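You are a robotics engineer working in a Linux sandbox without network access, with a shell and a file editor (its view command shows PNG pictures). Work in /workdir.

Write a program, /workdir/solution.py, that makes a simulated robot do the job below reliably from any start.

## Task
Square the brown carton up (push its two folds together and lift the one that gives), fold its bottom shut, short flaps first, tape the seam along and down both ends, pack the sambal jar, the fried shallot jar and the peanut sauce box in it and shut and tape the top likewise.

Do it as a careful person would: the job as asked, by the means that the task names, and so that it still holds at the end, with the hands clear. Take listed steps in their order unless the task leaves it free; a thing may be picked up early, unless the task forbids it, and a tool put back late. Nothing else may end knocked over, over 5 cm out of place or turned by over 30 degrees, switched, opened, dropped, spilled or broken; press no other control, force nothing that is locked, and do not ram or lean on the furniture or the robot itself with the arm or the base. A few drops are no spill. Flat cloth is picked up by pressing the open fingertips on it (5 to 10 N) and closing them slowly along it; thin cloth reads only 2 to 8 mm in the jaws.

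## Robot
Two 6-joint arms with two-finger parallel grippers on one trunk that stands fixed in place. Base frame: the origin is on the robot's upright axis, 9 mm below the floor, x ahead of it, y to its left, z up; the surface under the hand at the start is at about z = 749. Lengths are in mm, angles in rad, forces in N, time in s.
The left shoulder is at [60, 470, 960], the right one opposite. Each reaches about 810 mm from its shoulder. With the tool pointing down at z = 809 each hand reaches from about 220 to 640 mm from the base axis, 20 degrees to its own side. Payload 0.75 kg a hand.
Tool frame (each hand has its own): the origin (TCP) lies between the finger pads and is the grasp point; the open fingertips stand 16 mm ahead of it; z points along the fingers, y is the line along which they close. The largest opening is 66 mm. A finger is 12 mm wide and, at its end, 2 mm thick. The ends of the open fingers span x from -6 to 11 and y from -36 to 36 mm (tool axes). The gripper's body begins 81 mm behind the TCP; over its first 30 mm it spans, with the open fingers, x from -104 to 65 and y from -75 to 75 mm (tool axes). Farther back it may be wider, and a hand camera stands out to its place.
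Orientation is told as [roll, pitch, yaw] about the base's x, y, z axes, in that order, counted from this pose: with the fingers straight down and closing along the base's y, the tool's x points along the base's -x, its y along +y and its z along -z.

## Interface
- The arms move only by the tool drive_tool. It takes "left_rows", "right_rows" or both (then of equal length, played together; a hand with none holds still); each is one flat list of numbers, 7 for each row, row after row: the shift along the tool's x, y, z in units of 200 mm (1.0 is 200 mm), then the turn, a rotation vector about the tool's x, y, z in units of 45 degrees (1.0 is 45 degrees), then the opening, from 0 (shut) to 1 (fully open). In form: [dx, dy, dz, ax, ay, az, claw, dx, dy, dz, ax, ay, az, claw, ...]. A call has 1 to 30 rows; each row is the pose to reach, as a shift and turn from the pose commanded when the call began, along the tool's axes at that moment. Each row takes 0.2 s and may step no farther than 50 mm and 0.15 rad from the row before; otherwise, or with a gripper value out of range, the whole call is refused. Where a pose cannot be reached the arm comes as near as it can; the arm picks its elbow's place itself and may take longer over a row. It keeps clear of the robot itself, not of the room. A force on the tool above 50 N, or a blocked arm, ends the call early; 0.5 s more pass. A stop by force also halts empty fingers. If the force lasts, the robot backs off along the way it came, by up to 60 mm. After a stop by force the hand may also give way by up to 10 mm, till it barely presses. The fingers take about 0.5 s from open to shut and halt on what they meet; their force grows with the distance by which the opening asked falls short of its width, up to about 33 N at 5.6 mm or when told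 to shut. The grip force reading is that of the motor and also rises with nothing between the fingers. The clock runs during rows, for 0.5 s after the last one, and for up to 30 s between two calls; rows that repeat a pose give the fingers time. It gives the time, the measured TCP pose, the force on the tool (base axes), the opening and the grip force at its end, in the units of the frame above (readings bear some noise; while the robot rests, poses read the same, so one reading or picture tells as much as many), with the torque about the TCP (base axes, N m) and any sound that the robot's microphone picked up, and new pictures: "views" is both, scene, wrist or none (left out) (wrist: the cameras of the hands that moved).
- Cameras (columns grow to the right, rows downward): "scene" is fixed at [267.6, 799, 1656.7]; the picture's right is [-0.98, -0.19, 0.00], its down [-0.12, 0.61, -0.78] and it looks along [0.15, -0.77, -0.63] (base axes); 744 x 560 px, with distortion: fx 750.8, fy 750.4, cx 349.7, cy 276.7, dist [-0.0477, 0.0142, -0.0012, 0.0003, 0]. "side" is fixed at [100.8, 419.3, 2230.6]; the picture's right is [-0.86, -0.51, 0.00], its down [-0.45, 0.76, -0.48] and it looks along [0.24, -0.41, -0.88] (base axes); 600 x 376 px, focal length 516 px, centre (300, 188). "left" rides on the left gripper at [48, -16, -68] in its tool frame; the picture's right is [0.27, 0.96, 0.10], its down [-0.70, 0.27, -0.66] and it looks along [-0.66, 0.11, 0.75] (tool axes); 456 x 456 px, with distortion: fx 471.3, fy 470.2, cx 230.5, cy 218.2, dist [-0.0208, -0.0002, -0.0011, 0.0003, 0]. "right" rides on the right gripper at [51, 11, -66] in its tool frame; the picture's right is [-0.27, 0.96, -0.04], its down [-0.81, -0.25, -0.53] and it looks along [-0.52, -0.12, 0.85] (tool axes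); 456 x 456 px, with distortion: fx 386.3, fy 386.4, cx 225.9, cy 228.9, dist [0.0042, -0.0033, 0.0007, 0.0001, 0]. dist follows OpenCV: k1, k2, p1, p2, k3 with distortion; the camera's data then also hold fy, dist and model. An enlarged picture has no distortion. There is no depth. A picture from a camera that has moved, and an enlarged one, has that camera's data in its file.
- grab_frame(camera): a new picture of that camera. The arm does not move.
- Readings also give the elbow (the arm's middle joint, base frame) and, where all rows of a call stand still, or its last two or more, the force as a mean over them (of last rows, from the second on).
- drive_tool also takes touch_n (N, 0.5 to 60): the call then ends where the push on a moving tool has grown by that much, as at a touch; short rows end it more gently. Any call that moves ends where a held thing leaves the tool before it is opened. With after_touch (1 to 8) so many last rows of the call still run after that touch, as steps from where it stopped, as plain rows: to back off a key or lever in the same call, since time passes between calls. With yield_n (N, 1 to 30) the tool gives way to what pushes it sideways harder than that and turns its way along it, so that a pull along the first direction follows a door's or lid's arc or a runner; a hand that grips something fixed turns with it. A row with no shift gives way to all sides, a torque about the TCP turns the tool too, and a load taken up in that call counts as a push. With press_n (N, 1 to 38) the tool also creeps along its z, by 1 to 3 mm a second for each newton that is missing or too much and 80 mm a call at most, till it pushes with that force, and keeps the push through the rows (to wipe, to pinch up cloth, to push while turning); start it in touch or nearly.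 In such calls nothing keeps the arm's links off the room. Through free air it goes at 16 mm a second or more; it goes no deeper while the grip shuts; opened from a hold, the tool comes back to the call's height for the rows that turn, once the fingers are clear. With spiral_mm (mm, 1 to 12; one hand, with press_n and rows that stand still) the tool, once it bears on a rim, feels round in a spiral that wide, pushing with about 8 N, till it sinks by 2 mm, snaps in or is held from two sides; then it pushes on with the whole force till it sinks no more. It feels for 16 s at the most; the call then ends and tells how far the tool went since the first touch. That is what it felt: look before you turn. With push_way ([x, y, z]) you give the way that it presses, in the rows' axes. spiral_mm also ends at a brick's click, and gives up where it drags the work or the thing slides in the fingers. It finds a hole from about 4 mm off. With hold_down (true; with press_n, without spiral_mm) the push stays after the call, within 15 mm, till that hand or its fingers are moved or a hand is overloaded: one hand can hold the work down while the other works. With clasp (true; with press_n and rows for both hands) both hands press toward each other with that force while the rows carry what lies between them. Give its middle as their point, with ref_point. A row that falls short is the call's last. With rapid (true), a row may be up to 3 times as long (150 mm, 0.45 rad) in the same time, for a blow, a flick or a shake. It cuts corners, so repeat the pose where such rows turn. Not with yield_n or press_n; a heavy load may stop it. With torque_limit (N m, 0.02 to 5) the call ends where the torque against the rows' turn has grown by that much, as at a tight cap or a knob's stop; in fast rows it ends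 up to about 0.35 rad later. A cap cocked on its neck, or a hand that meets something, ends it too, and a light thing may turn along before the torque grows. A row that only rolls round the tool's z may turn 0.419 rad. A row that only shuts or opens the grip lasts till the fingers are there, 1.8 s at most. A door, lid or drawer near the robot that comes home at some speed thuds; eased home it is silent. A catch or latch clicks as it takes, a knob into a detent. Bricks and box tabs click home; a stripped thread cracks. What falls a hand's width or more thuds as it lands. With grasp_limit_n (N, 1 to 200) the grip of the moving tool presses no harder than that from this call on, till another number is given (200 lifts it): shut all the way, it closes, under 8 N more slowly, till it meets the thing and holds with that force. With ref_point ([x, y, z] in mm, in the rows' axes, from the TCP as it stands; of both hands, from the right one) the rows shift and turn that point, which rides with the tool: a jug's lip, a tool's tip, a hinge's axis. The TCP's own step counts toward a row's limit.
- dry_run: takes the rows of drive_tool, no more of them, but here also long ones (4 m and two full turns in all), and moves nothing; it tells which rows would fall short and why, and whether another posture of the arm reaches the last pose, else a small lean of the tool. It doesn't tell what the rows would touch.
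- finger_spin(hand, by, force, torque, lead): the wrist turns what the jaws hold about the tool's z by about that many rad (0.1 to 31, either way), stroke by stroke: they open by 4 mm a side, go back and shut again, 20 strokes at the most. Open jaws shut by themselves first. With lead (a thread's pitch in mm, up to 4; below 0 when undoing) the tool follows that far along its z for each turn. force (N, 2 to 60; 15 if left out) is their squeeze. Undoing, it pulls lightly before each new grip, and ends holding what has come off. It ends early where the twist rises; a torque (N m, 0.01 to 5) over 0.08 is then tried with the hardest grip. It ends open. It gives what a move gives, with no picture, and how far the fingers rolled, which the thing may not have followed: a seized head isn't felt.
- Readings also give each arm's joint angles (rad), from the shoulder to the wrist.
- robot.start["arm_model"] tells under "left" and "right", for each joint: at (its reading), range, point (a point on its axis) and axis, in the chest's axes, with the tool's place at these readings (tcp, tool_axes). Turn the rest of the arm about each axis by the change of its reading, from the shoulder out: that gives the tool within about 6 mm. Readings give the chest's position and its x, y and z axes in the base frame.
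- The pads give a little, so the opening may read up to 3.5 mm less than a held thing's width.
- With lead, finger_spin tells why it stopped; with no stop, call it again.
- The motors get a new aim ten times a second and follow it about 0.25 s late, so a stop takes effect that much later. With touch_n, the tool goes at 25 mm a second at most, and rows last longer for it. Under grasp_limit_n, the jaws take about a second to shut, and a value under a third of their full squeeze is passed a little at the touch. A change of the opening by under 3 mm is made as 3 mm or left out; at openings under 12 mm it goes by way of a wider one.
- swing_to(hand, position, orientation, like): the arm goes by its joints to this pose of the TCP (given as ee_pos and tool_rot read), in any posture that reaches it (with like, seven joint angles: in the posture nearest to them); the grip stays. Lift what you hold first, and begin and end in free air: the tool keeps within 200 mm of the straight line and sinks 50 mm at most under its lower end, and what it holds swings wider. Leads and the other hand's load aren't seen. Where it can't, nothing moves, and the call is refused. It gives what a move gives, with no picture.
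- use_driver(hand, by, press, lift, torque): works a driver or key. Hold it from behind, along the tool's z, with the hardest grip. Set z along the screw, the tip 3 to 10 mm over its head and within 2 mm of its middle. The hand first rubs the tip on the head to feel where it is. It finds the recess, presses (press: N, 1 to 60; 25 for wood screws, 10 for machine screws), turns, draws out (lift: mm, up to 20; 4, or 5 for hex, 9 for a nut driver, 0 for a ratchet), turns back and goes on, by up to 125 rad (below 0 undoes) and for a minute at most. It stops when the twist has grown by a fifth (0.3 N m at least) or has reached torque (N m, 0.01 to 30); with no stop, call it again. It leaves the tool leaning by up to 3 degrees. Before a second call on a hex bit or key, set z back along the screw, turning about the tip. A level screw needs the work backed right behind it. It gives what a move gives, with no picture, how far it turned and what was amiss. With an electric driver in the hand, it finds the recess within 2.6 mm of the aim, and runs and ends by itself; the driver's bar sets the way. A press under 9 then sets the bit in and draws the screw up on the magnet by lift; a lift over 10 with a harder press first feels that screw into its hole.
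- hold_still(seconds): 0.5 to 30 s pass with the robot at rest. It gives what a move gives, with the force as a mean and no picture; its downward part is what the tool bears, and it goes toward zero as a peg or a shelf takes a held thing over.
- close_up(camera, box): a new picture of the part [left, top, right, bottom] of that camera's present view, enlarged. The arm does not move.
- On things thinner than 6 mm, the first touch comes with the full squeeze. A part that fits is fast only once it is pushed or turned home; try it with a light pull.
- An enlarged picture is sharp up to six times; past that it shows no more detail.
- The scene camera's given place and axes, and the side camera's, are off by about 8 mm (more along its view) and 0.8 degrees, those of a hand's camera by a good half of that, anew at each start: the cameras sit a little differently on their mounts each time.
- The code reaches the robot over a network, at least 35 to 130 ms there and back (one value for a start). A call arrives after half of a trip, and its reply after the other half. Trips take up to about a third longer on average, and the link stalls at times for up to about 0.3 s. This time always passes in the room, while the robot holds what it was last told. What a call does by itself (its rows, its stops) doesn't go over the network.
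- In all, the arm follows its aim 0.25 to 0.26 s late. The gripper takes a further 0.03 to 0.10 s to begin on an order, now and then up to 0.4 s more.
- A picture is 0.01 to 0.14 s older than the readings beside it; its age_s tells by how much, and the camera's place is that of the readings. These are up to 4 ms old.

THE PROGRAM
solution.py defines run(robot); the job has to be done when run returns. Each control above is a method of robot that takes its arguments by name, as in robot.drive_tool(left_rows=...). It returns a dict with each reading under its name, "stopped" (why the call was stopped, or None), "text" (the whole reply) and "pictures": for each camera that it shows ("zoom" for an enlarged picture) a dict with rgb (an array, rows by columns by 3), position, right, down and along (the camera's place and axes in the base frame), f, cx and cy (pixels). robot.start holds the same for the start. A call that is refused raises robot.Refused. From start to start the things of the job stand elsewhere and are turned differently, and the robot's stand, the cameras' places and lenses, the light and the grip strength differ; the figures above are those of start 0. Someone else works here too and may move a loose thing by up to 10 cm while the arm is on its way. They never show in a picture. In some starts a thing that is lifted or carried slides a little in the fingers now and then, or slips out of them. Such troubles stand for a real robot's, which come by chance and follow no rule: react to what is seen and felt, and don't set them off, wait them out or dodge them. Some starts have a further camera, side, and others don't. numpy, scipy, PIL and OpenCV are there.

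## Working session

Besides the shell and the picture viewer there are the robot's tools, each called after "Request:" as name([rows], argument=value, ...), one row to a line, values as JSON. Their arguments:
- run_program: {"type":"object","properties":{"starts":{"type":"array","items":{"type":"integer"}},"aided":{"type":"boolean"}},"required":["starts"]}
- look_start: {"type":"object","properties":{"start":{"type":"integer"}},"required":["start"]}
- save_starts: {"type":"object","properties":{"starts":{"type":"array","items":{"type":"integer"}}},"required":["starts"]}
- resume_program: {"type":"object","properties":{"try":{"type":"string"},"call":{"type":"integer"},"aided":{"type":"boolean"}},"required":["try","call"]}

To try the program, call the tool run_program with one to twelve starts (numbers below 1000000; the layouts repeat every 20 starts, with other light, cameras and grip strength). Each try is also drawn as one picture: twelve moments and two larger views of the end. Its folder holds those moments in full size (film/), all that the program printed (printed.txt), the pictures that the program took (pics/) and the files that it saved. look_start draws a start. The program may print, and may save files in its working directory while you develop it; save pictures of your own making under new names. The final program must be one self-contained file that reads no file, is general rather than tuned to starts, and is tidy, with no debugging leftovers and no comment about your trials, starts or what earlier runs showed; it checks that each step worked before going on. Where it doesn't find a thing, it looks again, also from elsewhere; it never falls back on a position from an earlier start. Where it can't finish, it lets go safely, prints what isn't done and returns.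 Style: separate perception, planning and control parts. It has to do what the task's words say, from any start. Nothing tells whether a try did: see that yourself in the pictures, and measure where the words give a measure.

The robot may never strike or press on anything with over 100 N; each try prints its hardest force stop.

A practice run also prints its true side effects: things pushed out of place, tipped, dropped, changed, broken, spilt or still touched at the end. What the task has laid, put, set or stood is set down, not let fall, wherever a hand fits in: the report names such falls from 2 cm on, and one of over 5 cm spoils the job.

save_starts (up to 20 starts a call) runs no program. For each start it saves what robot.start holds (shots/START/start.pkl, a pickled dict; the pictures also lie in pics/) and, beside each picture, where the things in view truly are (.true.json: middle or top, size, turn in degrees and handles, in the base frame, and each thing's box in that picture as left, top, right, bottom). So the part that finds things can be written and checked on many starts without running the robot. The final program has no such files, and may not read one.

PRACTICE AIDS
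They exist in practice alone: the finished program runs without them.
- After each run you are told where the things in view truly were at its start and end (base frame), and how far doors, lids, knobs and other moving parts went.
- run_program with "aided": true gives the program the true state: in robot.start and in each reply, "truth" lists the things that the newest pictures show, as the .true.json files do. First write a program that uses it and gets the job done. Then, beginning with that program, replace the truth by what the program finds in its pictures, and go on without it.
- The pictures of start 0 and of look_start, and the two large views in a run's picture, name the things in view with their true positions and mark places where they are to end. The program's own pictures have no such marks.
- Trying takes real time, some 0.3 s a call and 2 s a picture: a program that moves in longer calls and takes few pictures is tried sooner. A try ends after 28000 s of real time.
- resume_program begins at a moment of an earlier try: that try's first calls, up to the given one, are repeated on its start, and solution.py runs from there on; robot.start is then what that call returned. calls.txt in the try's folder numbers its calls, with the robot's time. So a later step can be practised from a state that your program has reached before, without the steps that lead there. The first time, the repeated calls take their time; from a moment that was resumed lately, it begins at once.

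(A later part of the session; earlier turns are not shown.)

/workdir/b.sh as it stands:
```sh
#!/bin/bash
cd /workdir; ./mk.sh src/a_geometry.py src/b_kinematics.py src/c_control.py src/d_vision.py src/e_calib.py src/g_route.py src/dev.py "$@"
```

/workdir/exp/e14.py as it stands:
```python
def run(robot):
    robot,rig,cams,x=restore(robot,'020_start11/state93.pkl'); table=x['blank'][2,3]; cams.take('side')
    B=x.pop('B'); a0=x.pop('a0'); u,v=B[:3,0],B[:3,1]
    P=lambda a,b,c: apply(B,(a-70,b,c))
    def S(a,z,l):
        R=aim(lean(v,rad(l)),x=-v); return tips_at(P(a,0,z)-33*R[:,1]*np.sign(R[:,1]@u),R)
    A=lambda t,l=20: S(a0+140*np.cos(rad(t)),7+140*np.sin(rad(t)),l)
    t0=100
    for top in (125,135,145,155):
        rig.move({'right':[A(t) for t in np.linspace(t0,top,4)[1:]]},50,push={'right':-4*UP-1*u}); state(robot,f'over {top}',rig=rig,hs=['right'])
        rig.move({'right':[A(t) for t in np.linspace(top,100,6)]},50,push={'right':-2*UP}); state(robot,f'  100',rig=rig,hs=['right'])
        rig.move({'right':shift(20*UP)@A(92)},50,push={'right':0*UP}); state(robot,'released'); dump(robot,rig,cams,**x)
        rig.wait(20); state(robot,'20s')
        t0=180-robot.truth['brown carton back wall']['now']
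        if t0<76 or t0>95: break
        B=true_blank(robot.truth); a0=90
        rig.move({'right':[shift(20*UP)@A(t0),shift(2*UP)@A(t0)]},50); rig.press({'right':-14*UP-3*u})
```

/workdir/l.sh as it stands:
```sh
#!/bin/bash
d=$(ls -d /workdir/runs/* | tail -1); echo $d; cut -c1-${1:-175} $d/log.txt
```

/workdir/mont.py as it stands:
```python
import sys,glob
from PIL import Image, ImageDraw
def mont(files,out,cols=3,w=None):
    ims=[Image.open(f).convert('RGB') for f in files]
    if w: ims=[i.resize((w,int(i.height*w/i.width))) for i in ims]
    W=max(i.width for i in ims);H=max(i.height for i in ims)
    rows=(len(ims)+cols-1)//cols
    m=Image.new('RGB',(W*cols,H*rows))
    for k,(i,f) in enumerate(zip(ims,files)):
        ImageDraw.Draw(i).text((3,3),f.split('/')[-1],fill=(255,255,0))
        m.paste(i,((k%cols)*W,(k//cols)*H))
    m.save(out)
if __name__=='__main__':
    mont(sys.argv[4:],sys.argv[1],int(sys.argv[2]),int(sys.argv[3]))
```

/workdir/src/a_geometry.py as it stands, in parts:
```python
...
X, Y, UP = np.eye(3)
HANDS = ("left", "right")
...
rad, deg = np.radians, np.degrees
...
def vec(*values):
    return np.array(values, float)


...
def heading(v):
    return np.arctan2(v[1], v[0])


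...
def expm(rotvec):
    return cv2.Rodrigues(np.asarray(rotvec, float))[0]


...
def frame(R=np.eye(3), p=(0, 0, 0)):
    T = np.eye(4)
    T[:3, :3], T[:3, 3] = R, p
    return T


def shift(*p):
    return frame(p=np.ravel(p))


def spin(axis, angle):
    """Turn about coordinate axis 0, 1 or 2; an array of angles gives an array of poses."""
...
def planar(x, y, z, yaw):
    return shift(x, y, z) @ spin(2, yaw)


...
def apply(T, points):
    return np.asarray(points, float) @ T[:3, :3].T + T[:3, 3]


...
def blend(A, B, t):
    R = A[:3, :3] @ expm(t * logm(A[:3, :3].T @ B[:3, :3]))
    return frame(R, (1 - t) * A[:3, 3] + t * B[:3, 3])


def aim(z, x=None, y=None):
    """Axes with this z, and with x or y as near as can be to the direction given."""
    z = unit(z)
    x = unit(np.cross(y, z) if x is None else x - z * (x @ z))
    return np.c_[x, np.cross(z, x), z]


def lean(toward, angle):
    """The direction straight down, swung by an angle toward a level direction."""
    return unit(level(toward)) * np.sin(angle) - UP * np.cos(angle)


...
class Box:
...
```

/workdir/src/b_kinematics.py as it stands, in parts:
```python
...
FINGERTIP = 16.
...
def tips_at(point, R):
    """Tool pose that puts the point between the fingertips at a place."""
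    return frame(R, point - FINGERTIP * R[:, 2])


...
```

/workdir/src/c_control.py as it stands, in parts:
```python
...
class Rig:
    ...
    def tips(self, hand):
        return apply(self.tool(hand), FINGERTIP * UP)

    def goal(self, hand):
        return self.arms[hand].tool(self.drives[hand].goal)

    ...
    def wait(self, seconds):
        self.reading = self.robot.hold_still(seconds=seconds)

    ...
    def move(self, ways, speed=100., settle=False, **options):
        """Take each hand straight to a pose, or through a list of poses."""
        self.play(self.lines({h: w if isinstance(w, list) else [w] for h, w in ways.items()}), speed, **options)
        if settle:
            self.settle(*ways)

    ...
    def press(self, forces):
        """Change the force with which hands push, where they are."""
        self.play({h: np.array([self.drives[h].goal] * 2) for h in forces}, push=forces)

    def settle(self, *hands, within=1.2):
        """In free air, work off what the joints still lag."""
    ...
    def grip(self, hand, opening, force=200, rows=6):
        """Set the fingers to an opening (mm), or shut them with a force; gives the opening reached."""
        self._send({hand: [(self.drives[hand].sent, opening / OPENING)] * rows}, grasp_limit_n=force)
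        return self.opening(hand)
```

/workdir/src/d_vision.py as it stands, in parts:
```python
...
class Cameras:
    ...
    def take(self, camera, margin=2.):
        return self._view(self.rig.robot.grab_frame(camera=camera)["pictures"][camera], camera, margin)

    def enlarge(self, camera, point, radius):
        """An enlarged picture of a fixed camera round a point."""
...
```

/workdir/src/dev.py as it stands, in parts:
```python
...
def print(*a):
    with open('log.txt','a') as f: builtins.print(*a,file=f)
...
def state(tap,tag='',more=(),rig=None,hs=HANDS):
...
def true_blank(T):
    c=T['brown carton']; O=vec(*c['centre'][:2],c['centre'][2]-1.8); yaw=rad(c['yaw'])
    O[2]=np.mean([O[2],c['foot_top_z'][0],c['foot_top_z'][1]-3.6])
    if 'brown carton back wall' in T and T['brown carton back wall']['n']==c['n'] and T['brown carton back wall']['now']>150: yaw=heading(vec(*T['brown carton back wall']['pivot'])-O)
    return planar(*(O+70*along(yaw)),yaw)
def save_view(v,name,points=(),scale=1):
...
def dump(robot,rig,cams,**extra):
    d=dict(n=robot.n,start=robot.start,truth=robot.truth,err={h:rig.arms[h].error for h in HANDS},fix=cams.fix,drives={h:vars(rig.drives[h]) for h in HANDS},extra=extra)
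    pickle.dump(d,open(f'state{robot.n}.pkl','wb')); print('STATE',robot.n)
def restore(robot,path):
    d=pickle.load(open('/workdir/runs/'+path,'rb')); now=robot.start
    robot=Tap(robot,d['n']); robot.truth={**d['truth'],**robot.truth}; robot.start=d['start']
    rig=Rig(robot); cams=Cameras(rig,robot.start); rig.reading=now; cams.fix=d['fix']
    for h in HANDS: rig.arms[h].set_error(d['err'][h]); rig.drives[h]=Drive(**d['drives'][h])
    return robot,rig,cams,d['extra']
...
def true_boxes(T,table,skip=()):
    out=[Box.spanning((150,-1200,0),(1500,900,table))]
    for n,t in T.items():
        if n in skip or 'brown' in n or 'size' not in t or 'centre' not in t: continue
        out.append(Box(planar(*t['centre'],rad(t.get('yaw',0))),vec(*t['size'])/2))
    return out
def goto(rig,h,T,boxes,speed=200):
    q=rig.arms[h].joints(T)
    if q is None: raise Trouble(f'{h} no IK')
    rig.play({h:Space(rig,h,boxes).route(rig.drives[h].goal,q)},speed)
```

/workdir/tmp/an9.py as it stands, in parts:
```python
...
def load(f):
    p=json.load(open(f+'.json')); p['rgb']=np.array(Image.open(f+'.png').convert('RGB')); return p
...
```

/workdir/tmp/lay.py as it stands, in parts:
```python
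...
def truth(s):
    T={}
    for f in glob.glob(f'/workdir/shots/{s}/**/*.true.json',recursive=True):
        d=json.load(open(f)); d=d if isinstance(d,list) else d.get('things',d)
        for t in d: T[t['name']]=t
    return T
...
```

```bash
cd /workdir && python3 -c "
import json
for t in json.load(open('shots/11/pics/000_side.true.json'))['things']: print({k:v for k,v in t.items() if k not in ('box',)})
" | cut -c1-420
```

```text
{'name': 'brown carton', 'centre': [401.0, -71.0, 749.0], 'size': [200.0, 96.0, 4.0], 'yaw': -68.0, 'tilt': 0, 'foot_top_z': [748.0, 751.0]}
{'name': 'sambal jar', 'centre': [391.0, 219.0, 785.0], 'size': [53.0, 53.0, 74.0], 'yaw': -80.0, 'tilt': 0, 'foot_top_z': [748.0, 821.0]}
{'name': 'brown carton inside', 'top': [362.0, -87.0, 821.0], 'size': [188.0, 128.0], 'yaw': -68.0}
{'name': 'fried shallot jar', 'centre': [372.0, 146.0, 785.0], 'size': [53.0, 53.0, 74.0], 'yaw': -81.0, 'tilt': 0, 'foot_top_z': [748.0, 821.0]}
{'name': 'peanut sauce box', 'centre': [507.0, 186.0, 768.0], 'size': [84.0, 50.0, 41.0], 'yaw': 49.0, 'tilt': 0, 'foot_top_z': [748.0, 789.0]}
{'name': 'brown carton left bottom flap', 'centre': [316.0, -73.0, 756.0], 'handles': [[299.0, -103.0, 756.0]], 'moves': 'turns', 'axis': [0.37, -0.93, 0.03], 'pivot': [349.0, -59.0, 756.0], 'now': 0.0, 'shut_open': [90.0, 0.0]}
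{'name': 'brown carton front bottom flap', 'centre': [324.0, -102.0, 749.0], 'handles': [[286.0, -82.0, 749.0]], 'moves': 'turns', 'axis': [-0.37, 0.93, 0.0], 'pivot': [357.0, -89.0, 749.0], 'now': 0.0, 'shut_open': [90.0, 0.0]}
{'name': 'brown carton left top flap', 'centre': [464.0, -13.0, 756.0], 'handles': [[490.0, -3.0, 756.0]], 'moves': 'turns', 'axis': [-0.37, 0.93, -0.03], 'pivot': [431.0, -26.0, 756.0], 'now': 0.0, 'shut_open': [90.0, 0.0]}
{'name': 'brown carton left wall', 'centre': [390.0, -43.0, 756.0], 'moves': 'turns', 'axis': [-0.93, -0.37, 0.0], 'pivot': [416.0, -108.0, 756.0], 'now': 2.0, 'shut_open': [90.0, 0.0]}
{'name': 'brown carton back bottom flap', 'centre': [376.0, -232.0, 758.0], 'handles': [[362.0, -272.0, 758.0]], 'moves': 'turns', 'axis': [0.37, -0.93, 0.0], 'pivot': [409.0, -219.0, 758.0], 'now': 0.0, 'shut_open': [90.0, 0.0]}
{'name': 'brown carton front top flap', 'centre': [479.0, -40.0, 749.0], 'handles': [[505.0, -30.0, 749.0]], 'moves': 'turns', 'axis': [0.37, -0.93, 0.0], 'pivot': [446.0, -53.0, 749.0], 'now': 0.0, 'shut_open': [90.0, 0.0]}
{'name': 'brown carton back wall', 'centre': [453.0, -201.0, 758.0], 'moves': 'turns', 'axis': [-0.93, -0.37, 0.0], 'pivot': [491.0, -294.0, 756.0], 'now': 178.0, 'shut_open': [90.0, 0.0]}
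{'name': 'brown carton back top flap', 'centre': [531.0, -170.0, 758.0], 'handles': [[557.0, -159.0, 758.0]], 'moves': 'turns', 'axis': [-0.37, 0.93, 0.0], 'pivot': [498.0, -183.0, 758.0], 'now': 0.0, 'shut_open': [90.0, 0.0]}
```

View /workdir/runs/002_start9/z_leaf.png

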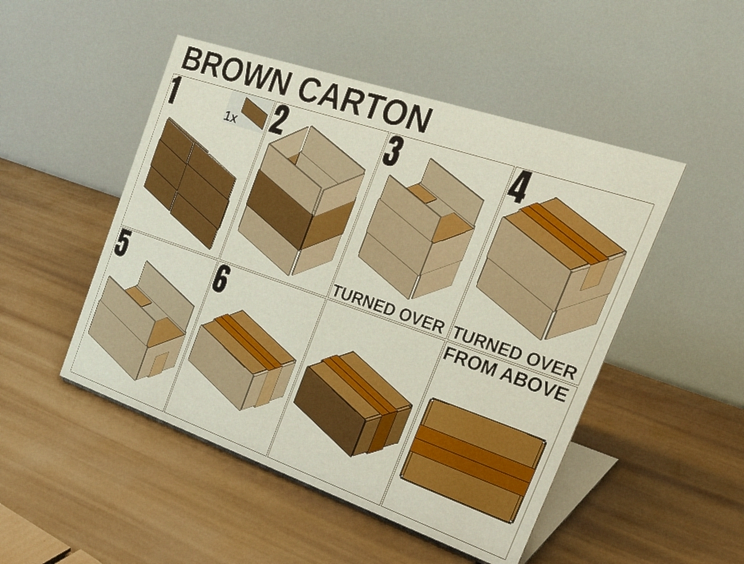

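View /workdir/runs/002_start9/z_gun.png

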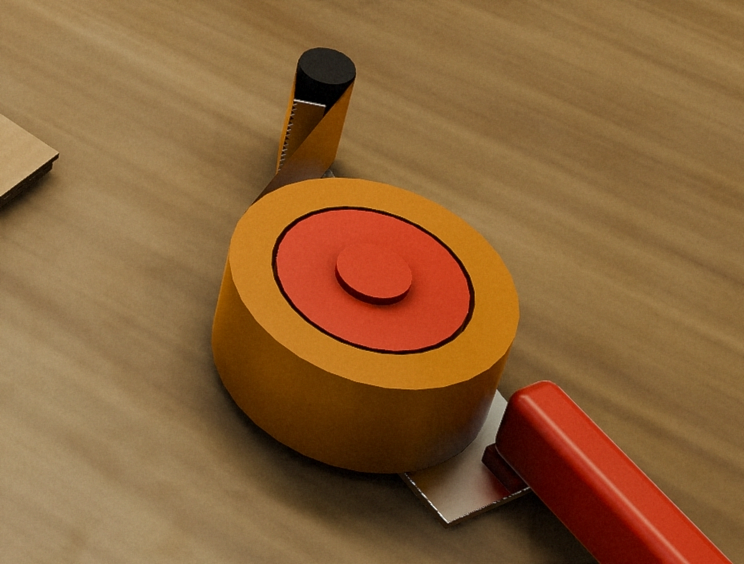

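```bash
cd /workdir && sed -i 's/for top in (125,135,145,155):/for top in (145,150,155):/' exp/e14.py && sed -i 's/np.linspace(t0,top,4)/np.linspace(t0,top,7)/' exp/e14.py && ./b.sh exp/lib1.py exp/e14.py
```

```text
(no output)
```

Request:
resume_program(try="020_start11", call=93, aided=true)

```text
start 11: the program ran to its end; ended at 295 s after 19 calls; force stops 0; side effects: carton back is still touched; picture: runs/022_start11/film.png
truly, at the start (base frame, mm): brown carton middle [401.0, -71.0, 749.0], turned -68.0 degrees; sambal jar middle [391.0, 219.0, 785.0], turned -80.0 degrees; brown carton inside top [362.0, -87.0, 821.0], turned -68.0 degrees; fried shallot jar middle [372.0, 146.0, 785.0], turned -81.0 degrees; peanut sauce box middle [507.0, 186.0, 768.0], turned 49.0 degrees; brown carton left bottom flap middle [316.0, -73.0, 756.0], turned to 0.0 degrees (shut 90.0, open 0.0); brown carton front bottom flap middle [324.0, -102.0, 749.0], turned to 0.0 degrees (shut 90.0, open 0.0); brown carton left top flap middle [464.0, -13.0, 756.0], turned to 0.0 degrees (shut 90.0, open 0.0); brown carton left wall middle [390.0, -43.0, 756.0], turned to 2.0 degrees (shut 90.0, open 0.0); brown carton back bottom flap middle [376.0, -232.0, 758.0], turned to 0.0 degrees (shut 90.0, open 0.0); brown carton front top flap middle [479.0, -40.0, 749.0], turned to 0.0 degrees (shut 90.0, open 0.0); brown carton back wall middle [453.0, -201.0, 758.0], turned to 178.0 degrees (shut 90.0, open 0.0); brown carton back top flap middle [531.0, -170.0, 758.0], turned to 0.0 degrees (shut 90.0, open 0.0)
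truly, at the end (base frame, mm): brown carton middle [404.0, -1.0, 749.0], turned -82.0 degrees; sambal jar middle [386.0, 420.0, 785.0], turned -80.0 degrees; fried shallot jar middle [310.0, 422.0, 785.0], turned -81.0 degrees; peanut sauce box middle [470.0, 403.0, 768.0], turned 0.0 degrees; brown carton back wall middle [403.0, 7.0, 893.0], turned to 86.9 degrees (shut 90.0, open 0.0); brown carton back bottom flap middle [320.0, -5.0, 893.0], turned to 0.0 degrees (shut 90.0, open 0.0); brown carton right wall middle [418.0, -98.0, 821.0], turned to 93.1 degrees (shut 90.0, open 0.0); brown carton back top flap middle [486.0, 19.0, 893.0], turned to 0.0 degrees (shut 90.0, open 0.0); brown carton right bottom flap middle [339.0, -109.0, 821.0], turned to -0.0 degrees (shut 90.0, open 0.0); brown carton right top flap middle [497.0, -87.0, 821.0], turned to 0.0 degrees (shut 90.0, open 0.0); brown carton left wall middle [389.0, 104.0, 821.0], turned to 93.1 degrees (shut 90.0, open 0.0); brown carton left top flap middle [469.0, 115.0, 821.0], turned to -0.0 degrees (shut 90.0, open 0.0); brown carton left bottom flap middle [310.0, 93.0, 821.0], turned to 0.0 degrees (shut 90.0, open 0.0); brown carton front bottom flap middle [321.0, -13.0, 750.0], turned to 1.3 degrees (shut 90.0, open 0.0); brown carton front top flap middle [487.0, 11.0, 749.0], turned to 0.1 degrees (shut 90.0, open 0.0); checked tea towel middle [696.0, 407.0, 770.0], its own corners [[673.0, 481.0, 748.0], [787.0, 468.0, 748.0], [695.0, 347.0, 748.0], [559.0, 389.0, 748.0]], 21% lying open
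truly, parts that move: brown carton left bottom flap turns from 90 (shut) to 0 (open) degrees: 0 at the start, 0 to 0 on the way, 0 at the end; brown carton front bottom flap turns from 90 (shut) to 0 (open) degrees: 0 at the start, 0 to 1.3 on the way, 1.3 at the end; brown carton left top flap turns from 90 (shut) to 0 (open) degrees: 0 at the start, 0 to 0 on the way, -0 at the end; brown carton left wall turns from 90 (shut) to 0 (open) degrees: 2 at the start, 2 to 135 on the way, 93.1 at the end; brown carton back bottom flap turns from 90 (shut) to 0 (open) degrees: 0 at the start, 0 to 0 on the way, 0 at the end; brown carton front top flap turns from 90 (shut) to 0 (open) degrees: 0 at the start, 0 to 0.1 on the way, 0.1 at the end; brown carton back wall turns from 90 (shut) to 0 (open) degrees: 178 at the start, 45 to 178 on the way, 86.9 at the end; brown carton back top flap turns from 90 (shut) to 0 (open) degrees: 0 at the start, 0 to 0 on the way, 0 at the end
```

```bash
cd /workdir && ./l.sh
```

```text
/workdir/runs/022_start11
[95] over 145: carton [418, 20, 749] yaw -82 tilt 0 bw=45 lw=135 rw=135 |r e[ 5.4  2.  21.6] F[-8, -16, 17] o66.0
[96]   100: carton [411, 4, 749] yaw -81 tilt 0 bw=78 lw=102 rw=102 |r e[-4.6  4.9  2.7] F[6, 14, 1] o66.0
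[97] released: carton [411, 4, 749] yaw -81 tilt 0 bw=97 lw=83 rw=83 
STATE 97
[98] 20s: carton [411, 4, 749] yaw -81 tilt 0 bw=97 lw=83 rw=83 
[101] over 150: carton [416, 26, 749] yaw -82 tilt 0 fbf=1 bw=45 lw=135 rw=135 |r e[10.1  0.5 33.2] F[-9, -20, 22] o66.0
[102]   100: carton [407, 1, 749] yaw -82 tilt 0 fbf=1 bw=77 lw=103 rw=103 |r e[-4.3  4.   2.3] F[6, 14, 2] o66.0
[103] released: carton [408, 1, 749] yaw -82 tilt 0 fbf=1 bw=91 lw=89 rw=89 
STATE 103
[104] 20s: carton [408, 1, 749] yaw -82 tilt 0 fbf=1 bw=91 lw=89 rw=89 
[107] over 155: carton [416, 32, 749] yaw -83 tilt 0 fbf=1 bw=45 lw=135 rw=135 |r e[13.9  2.3 44.6] F[-10, -24, 26] o66.0
[108]   100: carton [404, -1, 749] yaw -82 tilt 0 fbf=1 bw=78 lw=102 rw=102 |r e[-2.9  2.   3.3] F[7, 13, 2] o66.0
[109] released: carton [404, -1, 749] yaw -82 tilt 0 fbf=1 bw=88 lw=92 rw=92 
STATE 109
[110] 20s: carton [404, -1, 749] yaw -82 tilt 0 fbf=1 bw=88 lw=92 rw=92 
```

```bash
cd /workdir && cat > exp/e15.py <<'EOF'
def run(robot):
    robot,rig,cams,x=restore(robot,'020_start11/state93.pkl'); table=x['blank'][2,3]; cams.take('side')
    B=x.pop('B'); a0=x.pop('a0'); u,v=B[:3,0],B[:3,1]
    P=lambda a,b,c: apply(B,(a-70,b,c))
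    def S(a,z,l):
        R=aim(lean(v,rad(l)),x=-v); return tips_at(P(a,0,z)-33*R[:,1]*np.sign(R[:,1]@u),R)
    A=lambda t,l=20: S(a0+140*np.cos(rad(t)),7+140*np.sin(rad(t)),l)
    t0=100
    for top,hold in ((133,30),(133,30)):
        rig.move({'right':[A(t) for t in np.linspace(t0,top,6)[1:]]},50,push={'right':-4*UP-1*u}); state(robot,f'over {top}',rig=rig,hs=['right'])
        rig.wait(hold); state(robot,f'held',rig=rig,hs=['right'])
        rig.move({'right':[A(t) for t in np.linspace(top,100,6)]},50,push={'right':-2*UP}); state(robot,f'  100',rig=rig,hs=['right'])
        rig.move({'right':shift(20*UP)@A(96)},50,push={'right':0*UP}); state(robot,'released'); dump(robot,rig,cams,**x)
        rig.wait(20); state(robot,'20s')
        t0=180-robot.truth['brown carton back wall']['now']
        if t0<76 or t0>87: break
        B=true_blank(robot.truth); a0=90
        rig.move({'right':[shift(20*UP)@A(t0),shift(2*UP)@A(t0)]},50); rig.press({'right':-8*UP-2*u})
EOF
./b.sh exp/lib1.py exp/e15.py
```

```text
(no output)
```

Request:
resume_program(try="020_start11", call=93, aided=true)

```text
start 11: the program ran to its end; ended at 253 s after 6 calls; force stops 0; side effects: none; picture: runs/023_start11/film.png
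truly, at the start (base frame, mm): brown carton middle [401.0, -71.0, 749.0], turned -68.0 degrees; sambal jar middle [391.0, 219.0, 785.0], turned -80.0 degrees; brown carton inside top [362.0, -87.0, 821.0], turned -68.0 degrees; fried shallot jar middle [372.0, 146.0, 785.0], turned -81.0 degrees; peanut sauce box middle [507.0, 186.0, 768.0], turned 49.0 degrees; brown carton left bottom flap middle [316.0, -73.0, 756.0], turned to 0.0 degrees (shut 90.0, open 0.0); brown carton front bottom flap middle [324.0, -102.0, 749.0], turned to 0.0 degrees (shut 90.0, open 0.0); brown carton left top flap middle [464.0, -13.0, 756.0], turned to 0.0 degrees (shut 90.0, open 0.0); brown carton left wall middle [390.0, -43.0, 756.0], turned to 2.0 degrees (shut 90.0, open 0.0); brown carton back bottom flap middle [376.0, -232.0, 758.0], turned to 0.0 degrees (shut 90.0, open 0.0); brown carton front top flap middle [479.0, -40.0, 749.0], turned to 0.0 degrees (shut 90.0, open 0.0); brown carton back wall middle [453.0, -201.0, 758.0], turned to 178.0 degrees (shut 90.0, open 0.0); brown carton back top flap middle [531.0, -170.0, 758.0], turned to 0.0 degrees (shut 90.0, open 0.0)
truly, at the end (base frame, mm): brown carton middle [412.0, 2.0, 749.0], turned -81.0 degrees; sambal jar middle [386.0, 420.0, 785.0], turned -80.0 degrees; fried shallot jar middle [310.0, 422.0, 785.0], turned -81.0 degrees; peanut sauce box middle [470.0, 403.0, 768.0], turned 0.0 degrees; brown carton back wall middle [411.0, 8.0, 893.0], turned to 87.6 degrees (shut 90.0, open 0.0); brown carton back bottom flap middle [328.0, -5.0, 893.0], turned to 0.0 degrees (shut 90.0, open 0.0); brown carton back top flap middle [493.0, 22.0, 893.0], turned to 0.0 degrees (shut 90.0, open 0.0); brown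 carton right wall middle [427.0, -95.0, 821.0], turned to 92.4 degrees (shut 90.0, open 0.0); brown carton right bottom flap middle [348.0, -108.0, 821.0], turned to -0.0 degrees (shut 90.0, open 0.0); brown carton right top flap middle [506.0, -83.0, 821.0], turned to 0.0 degrees (shut 90.0, open 0.0); brown carton left wall middle [395.0, 106.0, 821.0], turned to 92.4 degrees (shut 90.0, open 0.0); brown carton left top flap middle [474.0, 119.0, 821.0], turned to -0.0 degrees (shut 90.0, open 0.0); brown carton left bottom flap middle [316.0, 93.0, 821.0], turned to -0.0 degrees (shut 90.0, open 0.0); brown carton front bottom flap middle [329.0, -11.0, 750.0], turned to 0.3 degrees (shut 90.0, open 0.0); brown carton front top flap middle [494.0, 16.0, 749.0], turned to 0.1 degrees (shut 90.0, open 0.0); checked tea towel middle [696.0, 407.0, 770.0], its own corners [[673.0, 481.0, 748.0], [787.0, 468.0, 748.0], [695.0, 347.0, 748.0], [559.0, 389.0, 748.0]], 21% lying open
truly, parts that move: brown carton left bottom flap turns from 90 (shut) to 0 (open) degrees: 0 at the start, 0 to 0 on the way, -0 at the end; brown carton front bottom flap turns from 90 (shut) to 0 (open) degrees: 0 at the start, 0 to 0.3 on the way, 0.3 at the end; brown carton left top flap turns from 90 (shut) to 0 (open) degrees: 0 at the start, 0 to 0 on the way, -0 at the end; brown carton left wall turns from 90 (shut) to 0 (open) degrees: 2 at the start, 2 to 135 on the way, 92.4 at the end; brown carton back bottom flap turns from 90 (shut) to 0 (open) degrees: 0 at the start, 0 to 0 on the way, 0 at the end; brown carton front top flap turns from 90 (shut) to 0 (open) degrees: 0 at the start, 0 to 0.1 on the way, 0.1 at the end; brown carton back wall turns from 90 (shut) to 0 (open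) degrees: 178 at the start, 45 to 178 on the way, 87.6 at the end; brown carton back top flap turns from 90 (shut) to 0 (open) degrees: 0 at the start, 0 to 0 on the way, 0 at the end
```

```bash
cd /workdir && ./l.sh
```

```text
/workdir/runs/023_start11
[95] over 133: carton [410, 3, 749] yaw -81 tilt 0 bw=45 lw=135 rw=135 |r e[-5.6  3.7  0.3] F[-10, -17, 4] o66.0
[96] held: carton [410, 3, 749] yaw -81 tilt 0 bw=45 lw=135 rw=135 |r e[-5.5  3.7  0.3] F[-8, -13, 3] o66.0
[97]   100: carton [411, 2, 749] yaw -81 tilt 0 bw=78 lw=102 rw=102 |r e[-4.   4.4  2.6] F[6, 14, 1] o66.0
[98] released: carton [412, 2, 749] yaw -81 tilt 0 bw=88 lw=92 rw=92 
STATE 98
[99] 20s: carton [412, 2, 749] yaw -81 tilt 0 bw=88 lw=92 rw=92 
```

```bash
cd /workdir
cat > exp/lib2.py <<'EOF'

def true_carton(tap):
    """x along, z toward the carton's top, origin in the middle"""
    T={k[13:]:t for k,t in tap.truth.items() if k.startswith('brown carton') and t['n']==tap.n}
    loc={'front':(0,71.8),'back':(0,-71.8),'left':(-101.8,0),'right':(101.8,0)}; P,Q=[],[]
    for k,t in T.items():
        w=k.split()
        if k=='': P.append((0,71.8,0)); Q.append(t['centre'])
        elif w[-1]=='wall': P.append((*loc[w[0]],0)); Q.append(t['centre'])
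        elif w[-1]=='flap': P.append((*loc[w[0]],(48 if w[0] in('front','back') else 44.2)*(1 if w[1]=='top' else -1))); Q.append(t['pivot'])
    P,Q=np.array(P,float),np.array(Q,float); R=Rotation.align_vectors(Q-Q.mean(0),P-P.mean(0))[0].as_matrix()
    return frame(R,Q.mean(0)-R@P.mean(0))
def cstate(tap,tag='',rig=None,hs=HANDS):
    C=true_carton(tap); o=f'[{tap.n}] {tag}: C{C[:3,3]} yaw {deg(heading(C[:,0])):.0f} tilt {deg(np.arccos(C[2,2])):.0f} '
    for n,t in sorted(tap.truth.items(),key=lambda x:x[0].split()[::-1]):
        if 'now' in t and n not in('brown carton back wall','brown carton right wall'): o+='' if abs(t['now'])<.5 else ''.join(w[0] for w in n.split()[2:4])+f"={t['now']:.0f}{'*' if t['n']!=tap.n else ''} "
    if rig:
        for h in hs: o+=f"|{h[0]} e{rig.tips(h)-apply(rig.goal(h),FINGERTIP*UP)}"
    print(o); return C
def touch_pose(point,n,t,rock):
    """open fingertips on a line t on a face with outward normal n, the hand rocked about t"""
    R=expm(rock*t)@aim(-n,y=t); return tips_at(point+n*6*abs(np.sin(rock)),R)
def snap(cams,name,C,r=230,cam='scene'):
    save_view(cams.enlarge(cam,C[:3,3],r),name); cams.take('side')
EOF
cat > exp/e16.py <<'EOF'
def run(robot):
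    robot,rig,cams,x=restore(robot,'023_start11/state98.pkl'); table=x['blank'][2,3]; cams.take('side')
    C=cstate(robot,'start'); u=C[:3,0]
    boxes=true_boxes(robot.truth,table)+[Box(C,vec(104,74,120))]
    side={'left':-1,'right':1}
    def pose(h,C,rock,off=0):
        s=side[h]; return C@touch_pose(s*(103.6+off)*X,s*X,-s*UP,rad(rock))
    for h in HANDS:
        print(pose(h,C,15)[:3].round(2).tolist())
        rig.grip(h,50); goto(rig,h,pose(h,C,15,35),boxes)
    rig.settle(*HANDS); rig.move({h:pose(h,C,15) for h in HANDS},40); cstate(robot,'touch',rig)
    rig.press({h:-7*side[h]*u for h in HANDS}); cstate(robot,'clasp',rig)
    H=shift(0,0,85)@C; rig.move({h:pose(h,H,15) for h in HANDS},60); cstate(robot,'lifted',rig)
    ts=np.linspace(0,1,7)[1:]
    rig.move({h:[pose(h,H@spin(0,-t*np.pi/2),15-30*t) for t in ts] for h in HANDS},80); cstate(robot,'turned',rig); snap(cams,'a0',H)
    D=H@spin(0,-np.pi/2); D[2,3]=table+119
    rig.move({h:pose(h,D,-15) for h in HANDS},40); cstate(robot,'down',rig)
    rig.press({h:0*u for h in HANDS}); rig.move({h:pose(h,D,-15,50) for h in HANDS},60); cstate(robot,'off',rig); snap(cams,'a1',D); dump(robot,rig,cams,**x)
EOF
./b.sh exp/lib1.py exp/lib2.py exp/e16.py
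```

```text
(no output)
```

Request:
resume_program(try="023_start11", call=98, aided=true)

```text
start 11: the program ran to its end; ended at 265 s after 19 calls; force stops 0; side effects: none; picture: runs/024_start11/film.png
truly, at the start (base frame, mm): brown carton middle [401.0, -71.0, 749.0], turned -68.0 degrees; sambal jar middle [391.0, 219.0, 785.0], turned -80.0 degrees; brown carton inside top [362.0, -87.0, 821.0], turned -68.0 degrees; fried shallot jar middle [372.0, 146.0, 785.0], turned -81.0 degrees; peanut sauce box middle [507.0, 186.0, 768.0], turned 49.0 degrees; brown carton left bottom flap middle [316.0, -73.0, 756.0], turned to 0.0 degrees (shut 90.0, open 0.0); brown carton front bottom flap middle [324.0, -102.0, 749.0], turned to 0.0 degrees (shut 90.0, open 0.0); brown carton left top flap middle [464.0, -13.0, 756.0], turned to 0.0 degrees (shut 90.0, open 0.0); brown carton left wall middle [390.0, -43.0, 756.0], turned to 2.0 degrees (shut 90.0, open 0.0); brown carton back bottom flap middle [376.0, -232.0, 758.0], turned to 0.0 degrees (shut 90.0, open 0.0); brown carton front top flap middle [479.0, -40.0, 749.0], turned to 0.0 degrees (shut 90.0, open 0.0); brown carton back wall middle [453.0, -201.0, 758.0], turned to 178.0 degrees (shut 90.0, open 0.0); brown carton back top flap middle [531.0, -170.0, 758.0], turned to 0.0 degrees (shut 90.0, open 0.0)
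truly, at the end (base frame, mm): brown carton middle [342.0, -4.0, 867.0], turned -82.0 degrees; sambal jar middle [386.0, 420.0, 785.0], turned -80.0 degrees; brown carton inside top [413.0, 5.0, 909.0], turned -82.0 degrees; fried shallot jar middle [310.0, 422.0, 785.0], turned -81.0 degrees; peanut sauce box middle [470.0, 403.0, 768.0], turned 0.0 degrees; brown carton right wall middle [427.0, -95.0, 867.0], turned to 90.6 degrees (shut 90.0, open 0.0); brown carton left wall middle [399.0, 107.0, 867.0], turned to 90.6 degrees (shut 90.0, open 0.0); brown carton right bottom flap middle [427.0, -95.0, 947.0], turned to -0.0 degrees (shut 90.0, open 0.0); brown carton left top flap middle [399.0, 107.0, 787.0], turned to -0.0 degrees (shut 90.0, open 0.0); brown carton right top flap middle [427.0, -95.0, 787.0], turned to 0.0 degrees (shut 90.0, open 0.0); brown carton left bottom flap middle [399.0, 107.0, 947.0], turned to -0.0 degrees (shut 90.0, open 0.0); brown carton back wall middle [484.0, 17.0, 867.0], turned to 89.4 degrees (shut 90.0, open 0.0); brown carton front bottom flap middle [342.0, -4.0, 950.0], turned to 0.3 degrees (shut 90.0, open 0.0); brown carton front top flap middle [342.0, -4.0, 783.0], turned to -0.4 degrees (shut 90.0, open 0.0); brown carton back bottom flap middle [484.0, 17.0, 950.0], turned to 0.0 degrees (shut 90.0, open 0.0); brown carton back top flap middle [484.0, 17.0, 783.0], turned to 0.1 degrees (shut 90.0, open 0.0)
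truly, parts that move: brown carton left bottom flap turns from 90 (shut) to 0 (open) degrees: 0 at the start, 0 to 0 on the way, -0 at the end; brown carton front bottom flap turns from 90 (shut) to 0 (open) degrees: 0 at the start, 0 to 0.3 on the way, 0.3 at the end; brown carton left top flap turns from 90 (shut) to 0 (open) degrees: 0 at the start, 0 to 0 on the way, -0 at the end; brown carton left wall turns from 90 (shut) to 0 (open) degrees: 2 at the start, 2 to 135 on the way, 90.6 at the end; brown carton back bottom flap turns from 90 (shut) to 0 (open) degrees: 0 at the start, 0 to 0 on the way, 0 at the end; brown carton front top flap turns from 90 (shut) to 0 (open) degrees: 0 at the start, -0.4 to 0.1 on the way, -0.4 at the end; brown carton back wall turns from 90 (shut) to 0 (open) degrees: 178 at the start, 45 to 178 on the way, 89.4 at the end; brown carton back top flap turns from 90 (shut) to 0 (open) degrees: 0 at the start, 0 to 0.1 on the way, 0.1 at the end
```

```bash
cd /workdir && ./l.sh
```

```text
/workdir/runs/024_start11
[99] start: C[411.1   5.4 821. ] yaw -81 tilt 90 lw=92 
[[-0.04, 0.99, 0.15, 392.13], [0.24, 0.16, -0.96, 124.57], [-0.97, 0.0, -0.25, 823.44]]
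[[0.04, -0.99, -0.15, 430.01], [-0.27, -0.16, 0.95, -113.62], [-0.96, -0.0, -0.27, 826.84]]
[107] touch: C[411.1   5.4 821. ] yaw -81 tilt 90 lw=92 |l e[-1.3 -1.1 -1.4]|r e[ 0.1 -0.1 -0.9]
[108] clasp: C[411.2   6.3 821. ] yaw -81 tilt 90 lw=92 |l e[-1.1 -1.7 -1.6]|r e[-0.1  1.3 -0.7]
[109] lifted: C[408.4   5.8 903.6] yaw -81 tilt 90 lw=92 |l e[-3.5 -1.9 -2.1]|r e[-3.2  0.7 -4.5]
[110] turned: C[411.2   6.6 904.9] yaw -82 tilt 179 lw=91 |l e[-0.7  0.3 -0.4]|r e[-0.9 -0.3 -1. ]
[113] down: C[412.    7.5 867.8] yaw -82 tilt 179 lw=91 |l e[-0.4  1.5  1.8]|r e[-0.3  0.5  1.1]
[115] off: C[413.    6.3 866.7] yaw -82 tilt 180 lw=91 |l e[-1.4 -0.1 -0.2]|r e[-0.1  0.7 -0.2]
STATE 117
```

```bash
cd /workdir && python3 mont.py tmp/m.png 2 600 runs/024*/a0.png runs/024*/a1.png
```

```text
(no output)
```

View /workdir/tmp/m.png

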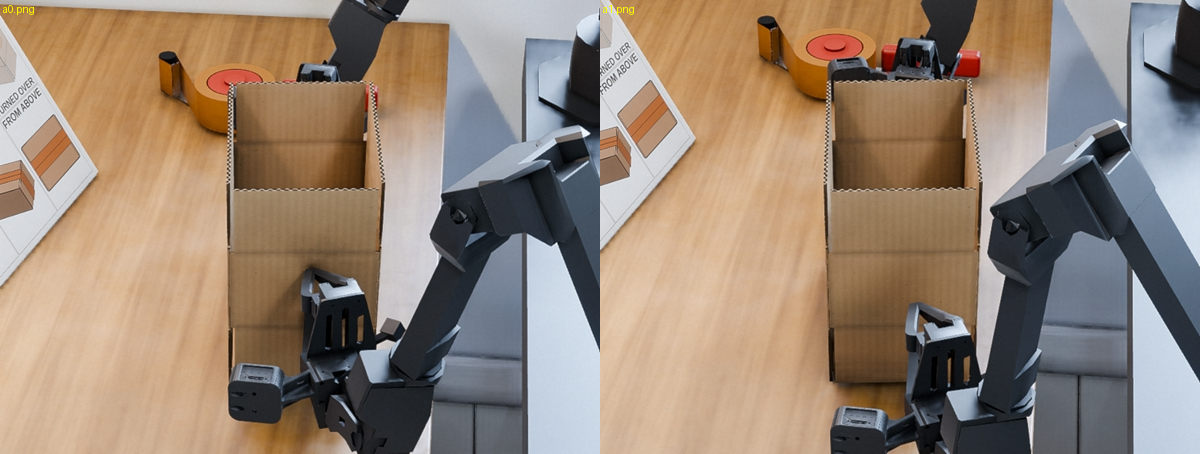

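```bash
cd /workdir
cat >> exp/lib2.py <<'EOF'
def upright(C):
    """frame with z up, x along the carton"""
    return planar(*C[:3,3],heading(C[:,0]))
def flap_point(U,out,angle,r,side=0.,off=0.):
    """point on the outer face of an upper flap; out = outward direction in U"""
    hinge=out*[101.8,71.8,0]+UP*(44.2 if abs(out[0])>.5 else 48); a=rad(angle)
    return apply(U,hinge+r*(UP*np.cos(a)-out*np.sin(a))+(1.8+off)*(out*np.cos(a)+UP*np.sin(a))+side*np.cross(UP,out))
EOF
cat > exp/e17.py <<'EOF'
def run(robot):
    robot,rig,cams,x=restore(robot,'024_start11/state117.pkl'); table=x['blank'][2,3]; cams.take('side')
    C=cstate(robot,'start'); U=upright(C); u=U[:3,0]
    boxes=true_boxes(robot.truth,table)+[Box(C,vec(104,74,120))]
    side={'left':-1,'right':1}
    def pose(h,a,off=0):
        s=side[h]; l=np.interp(a,[0,60,110],[40,30,14])
        return tips_at(flap_point(U,s*X,a,42,off=off+2),aim(lean(-s*u,rad(l)),x=-X))
    for h in HANDS:
        rig.grip(h,0); goto(rig,h,pose(h,0,25),boxes)
    rig.settle(*HANDS); a0=0
    for top,hold in ((90,0),(90,10),(120,0),(120,10),(135,10),(145,10)):
        rig.move({h:[pose(h,a) for a in np.linspace(a0,top,10)] for h in HANDS},50); cstate(robot,f'at {top} {hold}',rig)
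        if hold: rig.wait(hold)
        if top==135: snap(cams,'a0',C)
        a0=top-70
        rig.move({h:[pose(h,a) for a in np.linspace(top,a0,7)] for h in HANDS},60); cstate(robot,f'   off')
        if top>=135: dump(robot,rig,cams,**x)
    rig.wait(30); cstate(robot,f'   30s'); snap(cams,'a1',C)
EOF
./b.sh exp/lib1.py exp/lib2.py exp/e17.py
```

```text
(no output)
```

Request:
resume_program(try="024_start11", call=117, aided=true)

```text
start 11: the program ran to its end; ended at 380 s after 26 calls; force stops 0; side effects: none; picture: runs/025_start11/film.png
truly, at the start (base frame, mm): brown carton middle [401.0, -71.0, 749.0], turned -68.0 degrees; sambal jar middle [391.0, 219.0, 785.0], turned -80.0 degrees; brown carton inside top [362.0, -87.0, 821.0], turned -68.0 degrees; fried shallot jar middle [372.0, 146.0, 785.0], turned -81.0 degrees; peanut sauce box middle [507.0, 186.0, 768.0], turned 49.0 degrees; brown carton left bottom flap middle [316.0, -73.0, 756.0], turned to 0.0 degrees (shut 90.0, open 0.0); brown carton front bottom flap middle [324.0, -102.0, 749.0], turned to 0.0 degrees (shut 90.0, open 0.0); brown carton left top flap middle [464.0, -13.0, 756.0], turned to 0.0 degrees (shut 90.0, open 0.0); brown carton left wall middle [390.0, -43.0, 756.0], turned to 2.0 degrees (shut 90.0, open 0.0); brown carton back bottom flap middle [376.0, -232.0, 758.0], turned to 0.0 degrees (shut 90.0, open 0.0); brown carton front top flap middle [479.0, -40.0, 749.0], turned to 0.0 degrees (shut 90.0, open 0.0); brown carton back wall middle [453.0, -201.0, 758.0], turned to 178.0 degrees (shut 90.0, open 0.0); brown carton back top flap middle [531.0, -170.0, 758.0], turned to 0.0 degrees (shut 90.0, open 0.0)
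truly, at the end (base frame, mm): brown carton middle [342.0, 2.0, 867.0], turned -83.0 degrees; sambal jar middle [386.0, 420.0, 785.0], turned -80.0 degrees; brown carton inside top [413.0, 11.0, 909.0], turned -83.0 degrees; fried shallot jar middle [310.0, 422.0, 785.0], turned -81.0 degrees; peanut sauce box middle [470.0, 403.0, 768.0], turned 0.0 degrees; brown carton left bottom flap middle [404.0, 76.0, 918.0], turned to 78.0 degrees (shut 90.0, open 0.0); brown carton right bottom flap middle [423.0, -57.0, 917.0], turned to 79.3 degrees (shut 90.0, open 0.0); brown carton right wall middle [426.0, -92.0, 867.0], turned to 88.5 degrees (shut 90.0, open 0.0); brown carton left wall middle [401.0, 110.0, 867.0], turned to 88.5 degrees (shut 90.0, open 0.0); brown carton front bottom flap middle [342.0, 2.0, 950.0], turned to 0.2 degrees (shut 90.0, open 0.0); brown carton back bottom flap middle [485.0, 16.0, 950.0], turned to 0.0 degrees (shut 90.0, open 0.0); brown carton back wall middle [485.0, 16.0, 867.0], turned to 91.5 degrees (shut 90.0, open 0.0); brown carton right top flap middle [426.0, -92.0, 787.0], turned to 0.0 degrees (shut 90.0, open 0.0); brown carton left top flap middle [401.0, 110.0, 787.0], turned to -0.0 degrees (shut 90.0, open 0.0); brown carton front top flap middle [343.0, 2.0, 783.0], turned to 1.4 degrees (shut 90.0, open 0.0); brown carton back top flap middle [484.0, 16.0, 783.0], turned to 0.9 degrees (shut 90.0, open 0.0)
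truly, parts that move: brown carton left bottom flap turns from 90 (shut) to 0 (open) degrees: 0 at the start, 0 to 129.7 on the way, 78 at the end; brown carton front bottom flap turns from 90 (shut) to 0 (open) degrees: 0 at the start, 0 to 0.3 on the way, 0.2 at the end; brown carton left top flap turns from 90 (shut) to 0 (open) degrees: 0 at the start, 0 to 0 on the way, -0 at the end; brown carton left wall turns from 90 (shut) to 0 (open) degrees: 2 at the start, 2 to 92.5 on the way, 88.5 at the end; brown carton back bottom flap turns from 90 (shut) to 0 (open) degrees: 0 at the start, 0 to 0 on the way, 0 at the end; brown carton front top flap turns from 90 (shut) to 0 (open) degrees: 0 at the start, -0.4 to 2.1 on the way, 1.4 at the end; brown carton back wall turns from 90 (shut) to 0 (open) degrees: 178 at the start, 87.5 to 178 on the way, 91.5 at the end; brown carton back top flap turns from 90 (shut) to 0 (open) degrees: 0 at the start, 0 to 3 on the way, 0.9 at the end
```

```bash
cd /workdir && ./l.sh; python3 mont.py tmp/m.png 2 600 runs/025*/a0.png runs/025*/a1.png
```

```text
/workdir/runs/025_start11
[118] start: C[413.    6.3 866.7] yaw -82 tilt 180 lw=91 
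[123] at 90 0: C[416.    9.  866.7] yaw -82 tilt 180 lb=82 rb=74 bt=2 ft=1 lw=89 |l e[5.  4.3 3.4]|r e[12.6 -9.1  6.7]
[124]    off: C[411.1  10.8 866.7] yaw -83 tilt 180 lb=40 rb=36 bt=1 ft=2 lw=90 
[125] at 90 10: C[414.   10.5 866.7] yaw -83 tilt 180 lb=81 rb=79 bt=3 lw=90 |l e[2.6 2.2 4.1]|r e[3.  0.2 5.6]
[127]    off: C[413.5  10.  866.7] yaw -83 tilt 180 lb=47 rb=46 bt=2 lw=89 
[128] at 120 0: C[414.5  10.  866.7] yaw -83 tilt 180 lb=110 rb=112 bt=2 lw=89 |l e[ 1.2 -1.2  4.9]|r e[2.1 1.3 5.6]
[129]    off: C[413.5  10.  866.7] yaw -83 tilt 180 lb=56 rb=57 bt=2 ft=1 lw=89 
[130] at 120 10: C[414.5   9.  866.7] yaw -83 tilt 180 lb=108 rb=110 bt=2 lw=89 |l e[ 1.8 -1.9  5.9]|r e[1.2 2.1 7.1]
[132]    off: C[413.5   9.  866.7] yaw -83 tilt 180 lb=64 rb=65 bt=1 ft=1 lw=89 
[133] at 135 10: C[414.5   9.  866.7] yaw -83 tilt 180 lb=120 rb=122 bt=2 ft=1 lw=89 |l e[ 1.4 -4.8  8.1]|r e[0.1 4.3 8.6]
[137]    off: C[413.6   9.3 866.7] yaw -83 tilt 180 lb=72 rb=73 bt=1 ft=1 lw=89 
STATE 137
[138] at 145 10: C[413.    9.3 866.7] yaw -83 tilt 180 lb=129 rb=131 ft=2 lw=88 |l e[-0.1 -5.9  7.1]|r e[-1.2  5.5  8.9]
[140]    off: C[413.5   9.  866.7] yaw -83 tilt 180 lb=78 rb=79 bt=1 ft=1 lw=88 
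STATE 140
[141]    30s: C[413.5   9.  866.7] yaw -83 tilt 180 lb=78 rb=79 bt=1 ft=1 lw=88 
```

View /workdir/tmp/m.png

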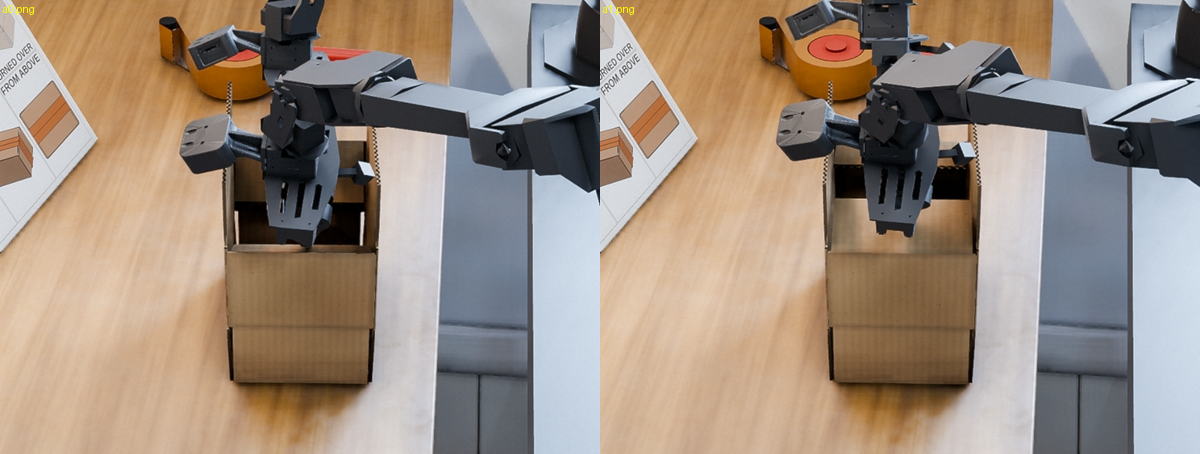

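```bash
cd /workdir
cat > exp/e18.py <<'EOF'
def run(robot):
    robot,rig,cams,x=restore(robot,'025_start11/state140.pkl'); table=x['blank'][2,3]; cams.take('side')
    C=cstate(robot,'start'); U=upright(C); u=U[:3,0]
    side={'left':-1,'right':1}
    rig.move({h:shift(70*UP+60*side[h]*u)@rig.goal(h) for h in HANDS})
    boxes=true_boxes(robot.truth,table)+[Box(C,vec(104,74,120))]
    def pose(h,U,rock,off=0):
        s=side[h]; return U@touch_pose(s*(103.6+off)*X,s*X,s*UP,-s*rad(rock))
    for h in HANDS:
        rig.grip(h,50); goto(rig,h,pose(h,U,10,35),boxes)
    rig.settle(*HANDS); rig.move({h:pose(h,U,10) for h in HANDS},40)
    rig.press({h:-6*side[h]*u for h in HANDS}); cstate(robot,'clasp',rig)
    D=planar(420,-10,U[2,3],rad(-22)); up=shift(0,0,15)
    for t in np.linspace(0,1,5):
        M=up@blend(U,D,t); rig.move({h:pose(h,M,10+40*t) for h in HANDS},60,push={h:-6*side[h]*M[:3,0] for h in HANDS}); cstate(robot,'yaw',rig)
    rig.move({h:pose(h,D,50) for h in HANDS},40)
    rig.press({h:0*u for h in HANDS}); rig.move({h:pose(h,D,50,25) for h in HANDS},60); C=cstate(robot,'off',rig); U=upright(C); w=U[:3,1]
    boxes=true_boxes(robot.truth,table)+[Box(C,vec(104,74,120))]
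    def pose(h,a,off=0):
        s=-side[h]; l=np.interp(a,[0,90],[55,38])
        return tips_at(flap_point(U,s*Y,a,45,off=off+4),aim(lean(-s*w,rad(l)),x=-UP))
    for h in HANDS:
        goto(rig,h,pose(h,0,25),boxes)
    rig.settle(*HANDS); a0=0; dump(robot,rig,cams,**x)
    for top,hold in ((98,30),(98,30),(98,60)):
        rig.move({h:[pose(h,a) for a in np.linspace(a0,top,10)] for h in HANDS},50,push={h:-3*UP for h in HANDS}); cstate(robot,f'at {top} {hold}',rig)
        for _ in range(hold//30): rig.wait(30)
        if hold==60: snap(cams,'a0',C)
        a0=40
        rig.move({h:[pose(h,a) for a in np.linspace(top,a0,7)] for h in HANDS},60,push={h:0*UP for h in HANDS}); cstate(robot,f'   off')
    rig.move({h:shift(70*UP-100*side[h]*Y)@rig.goal(h) for h in HANDS})
    snap(cams,'a1',C); dump(robot,rig,cams,**x)
EOF
./b.sh exp/lib1.py exp/lib2.py exp/e18.py
```

```text
(no output)
```

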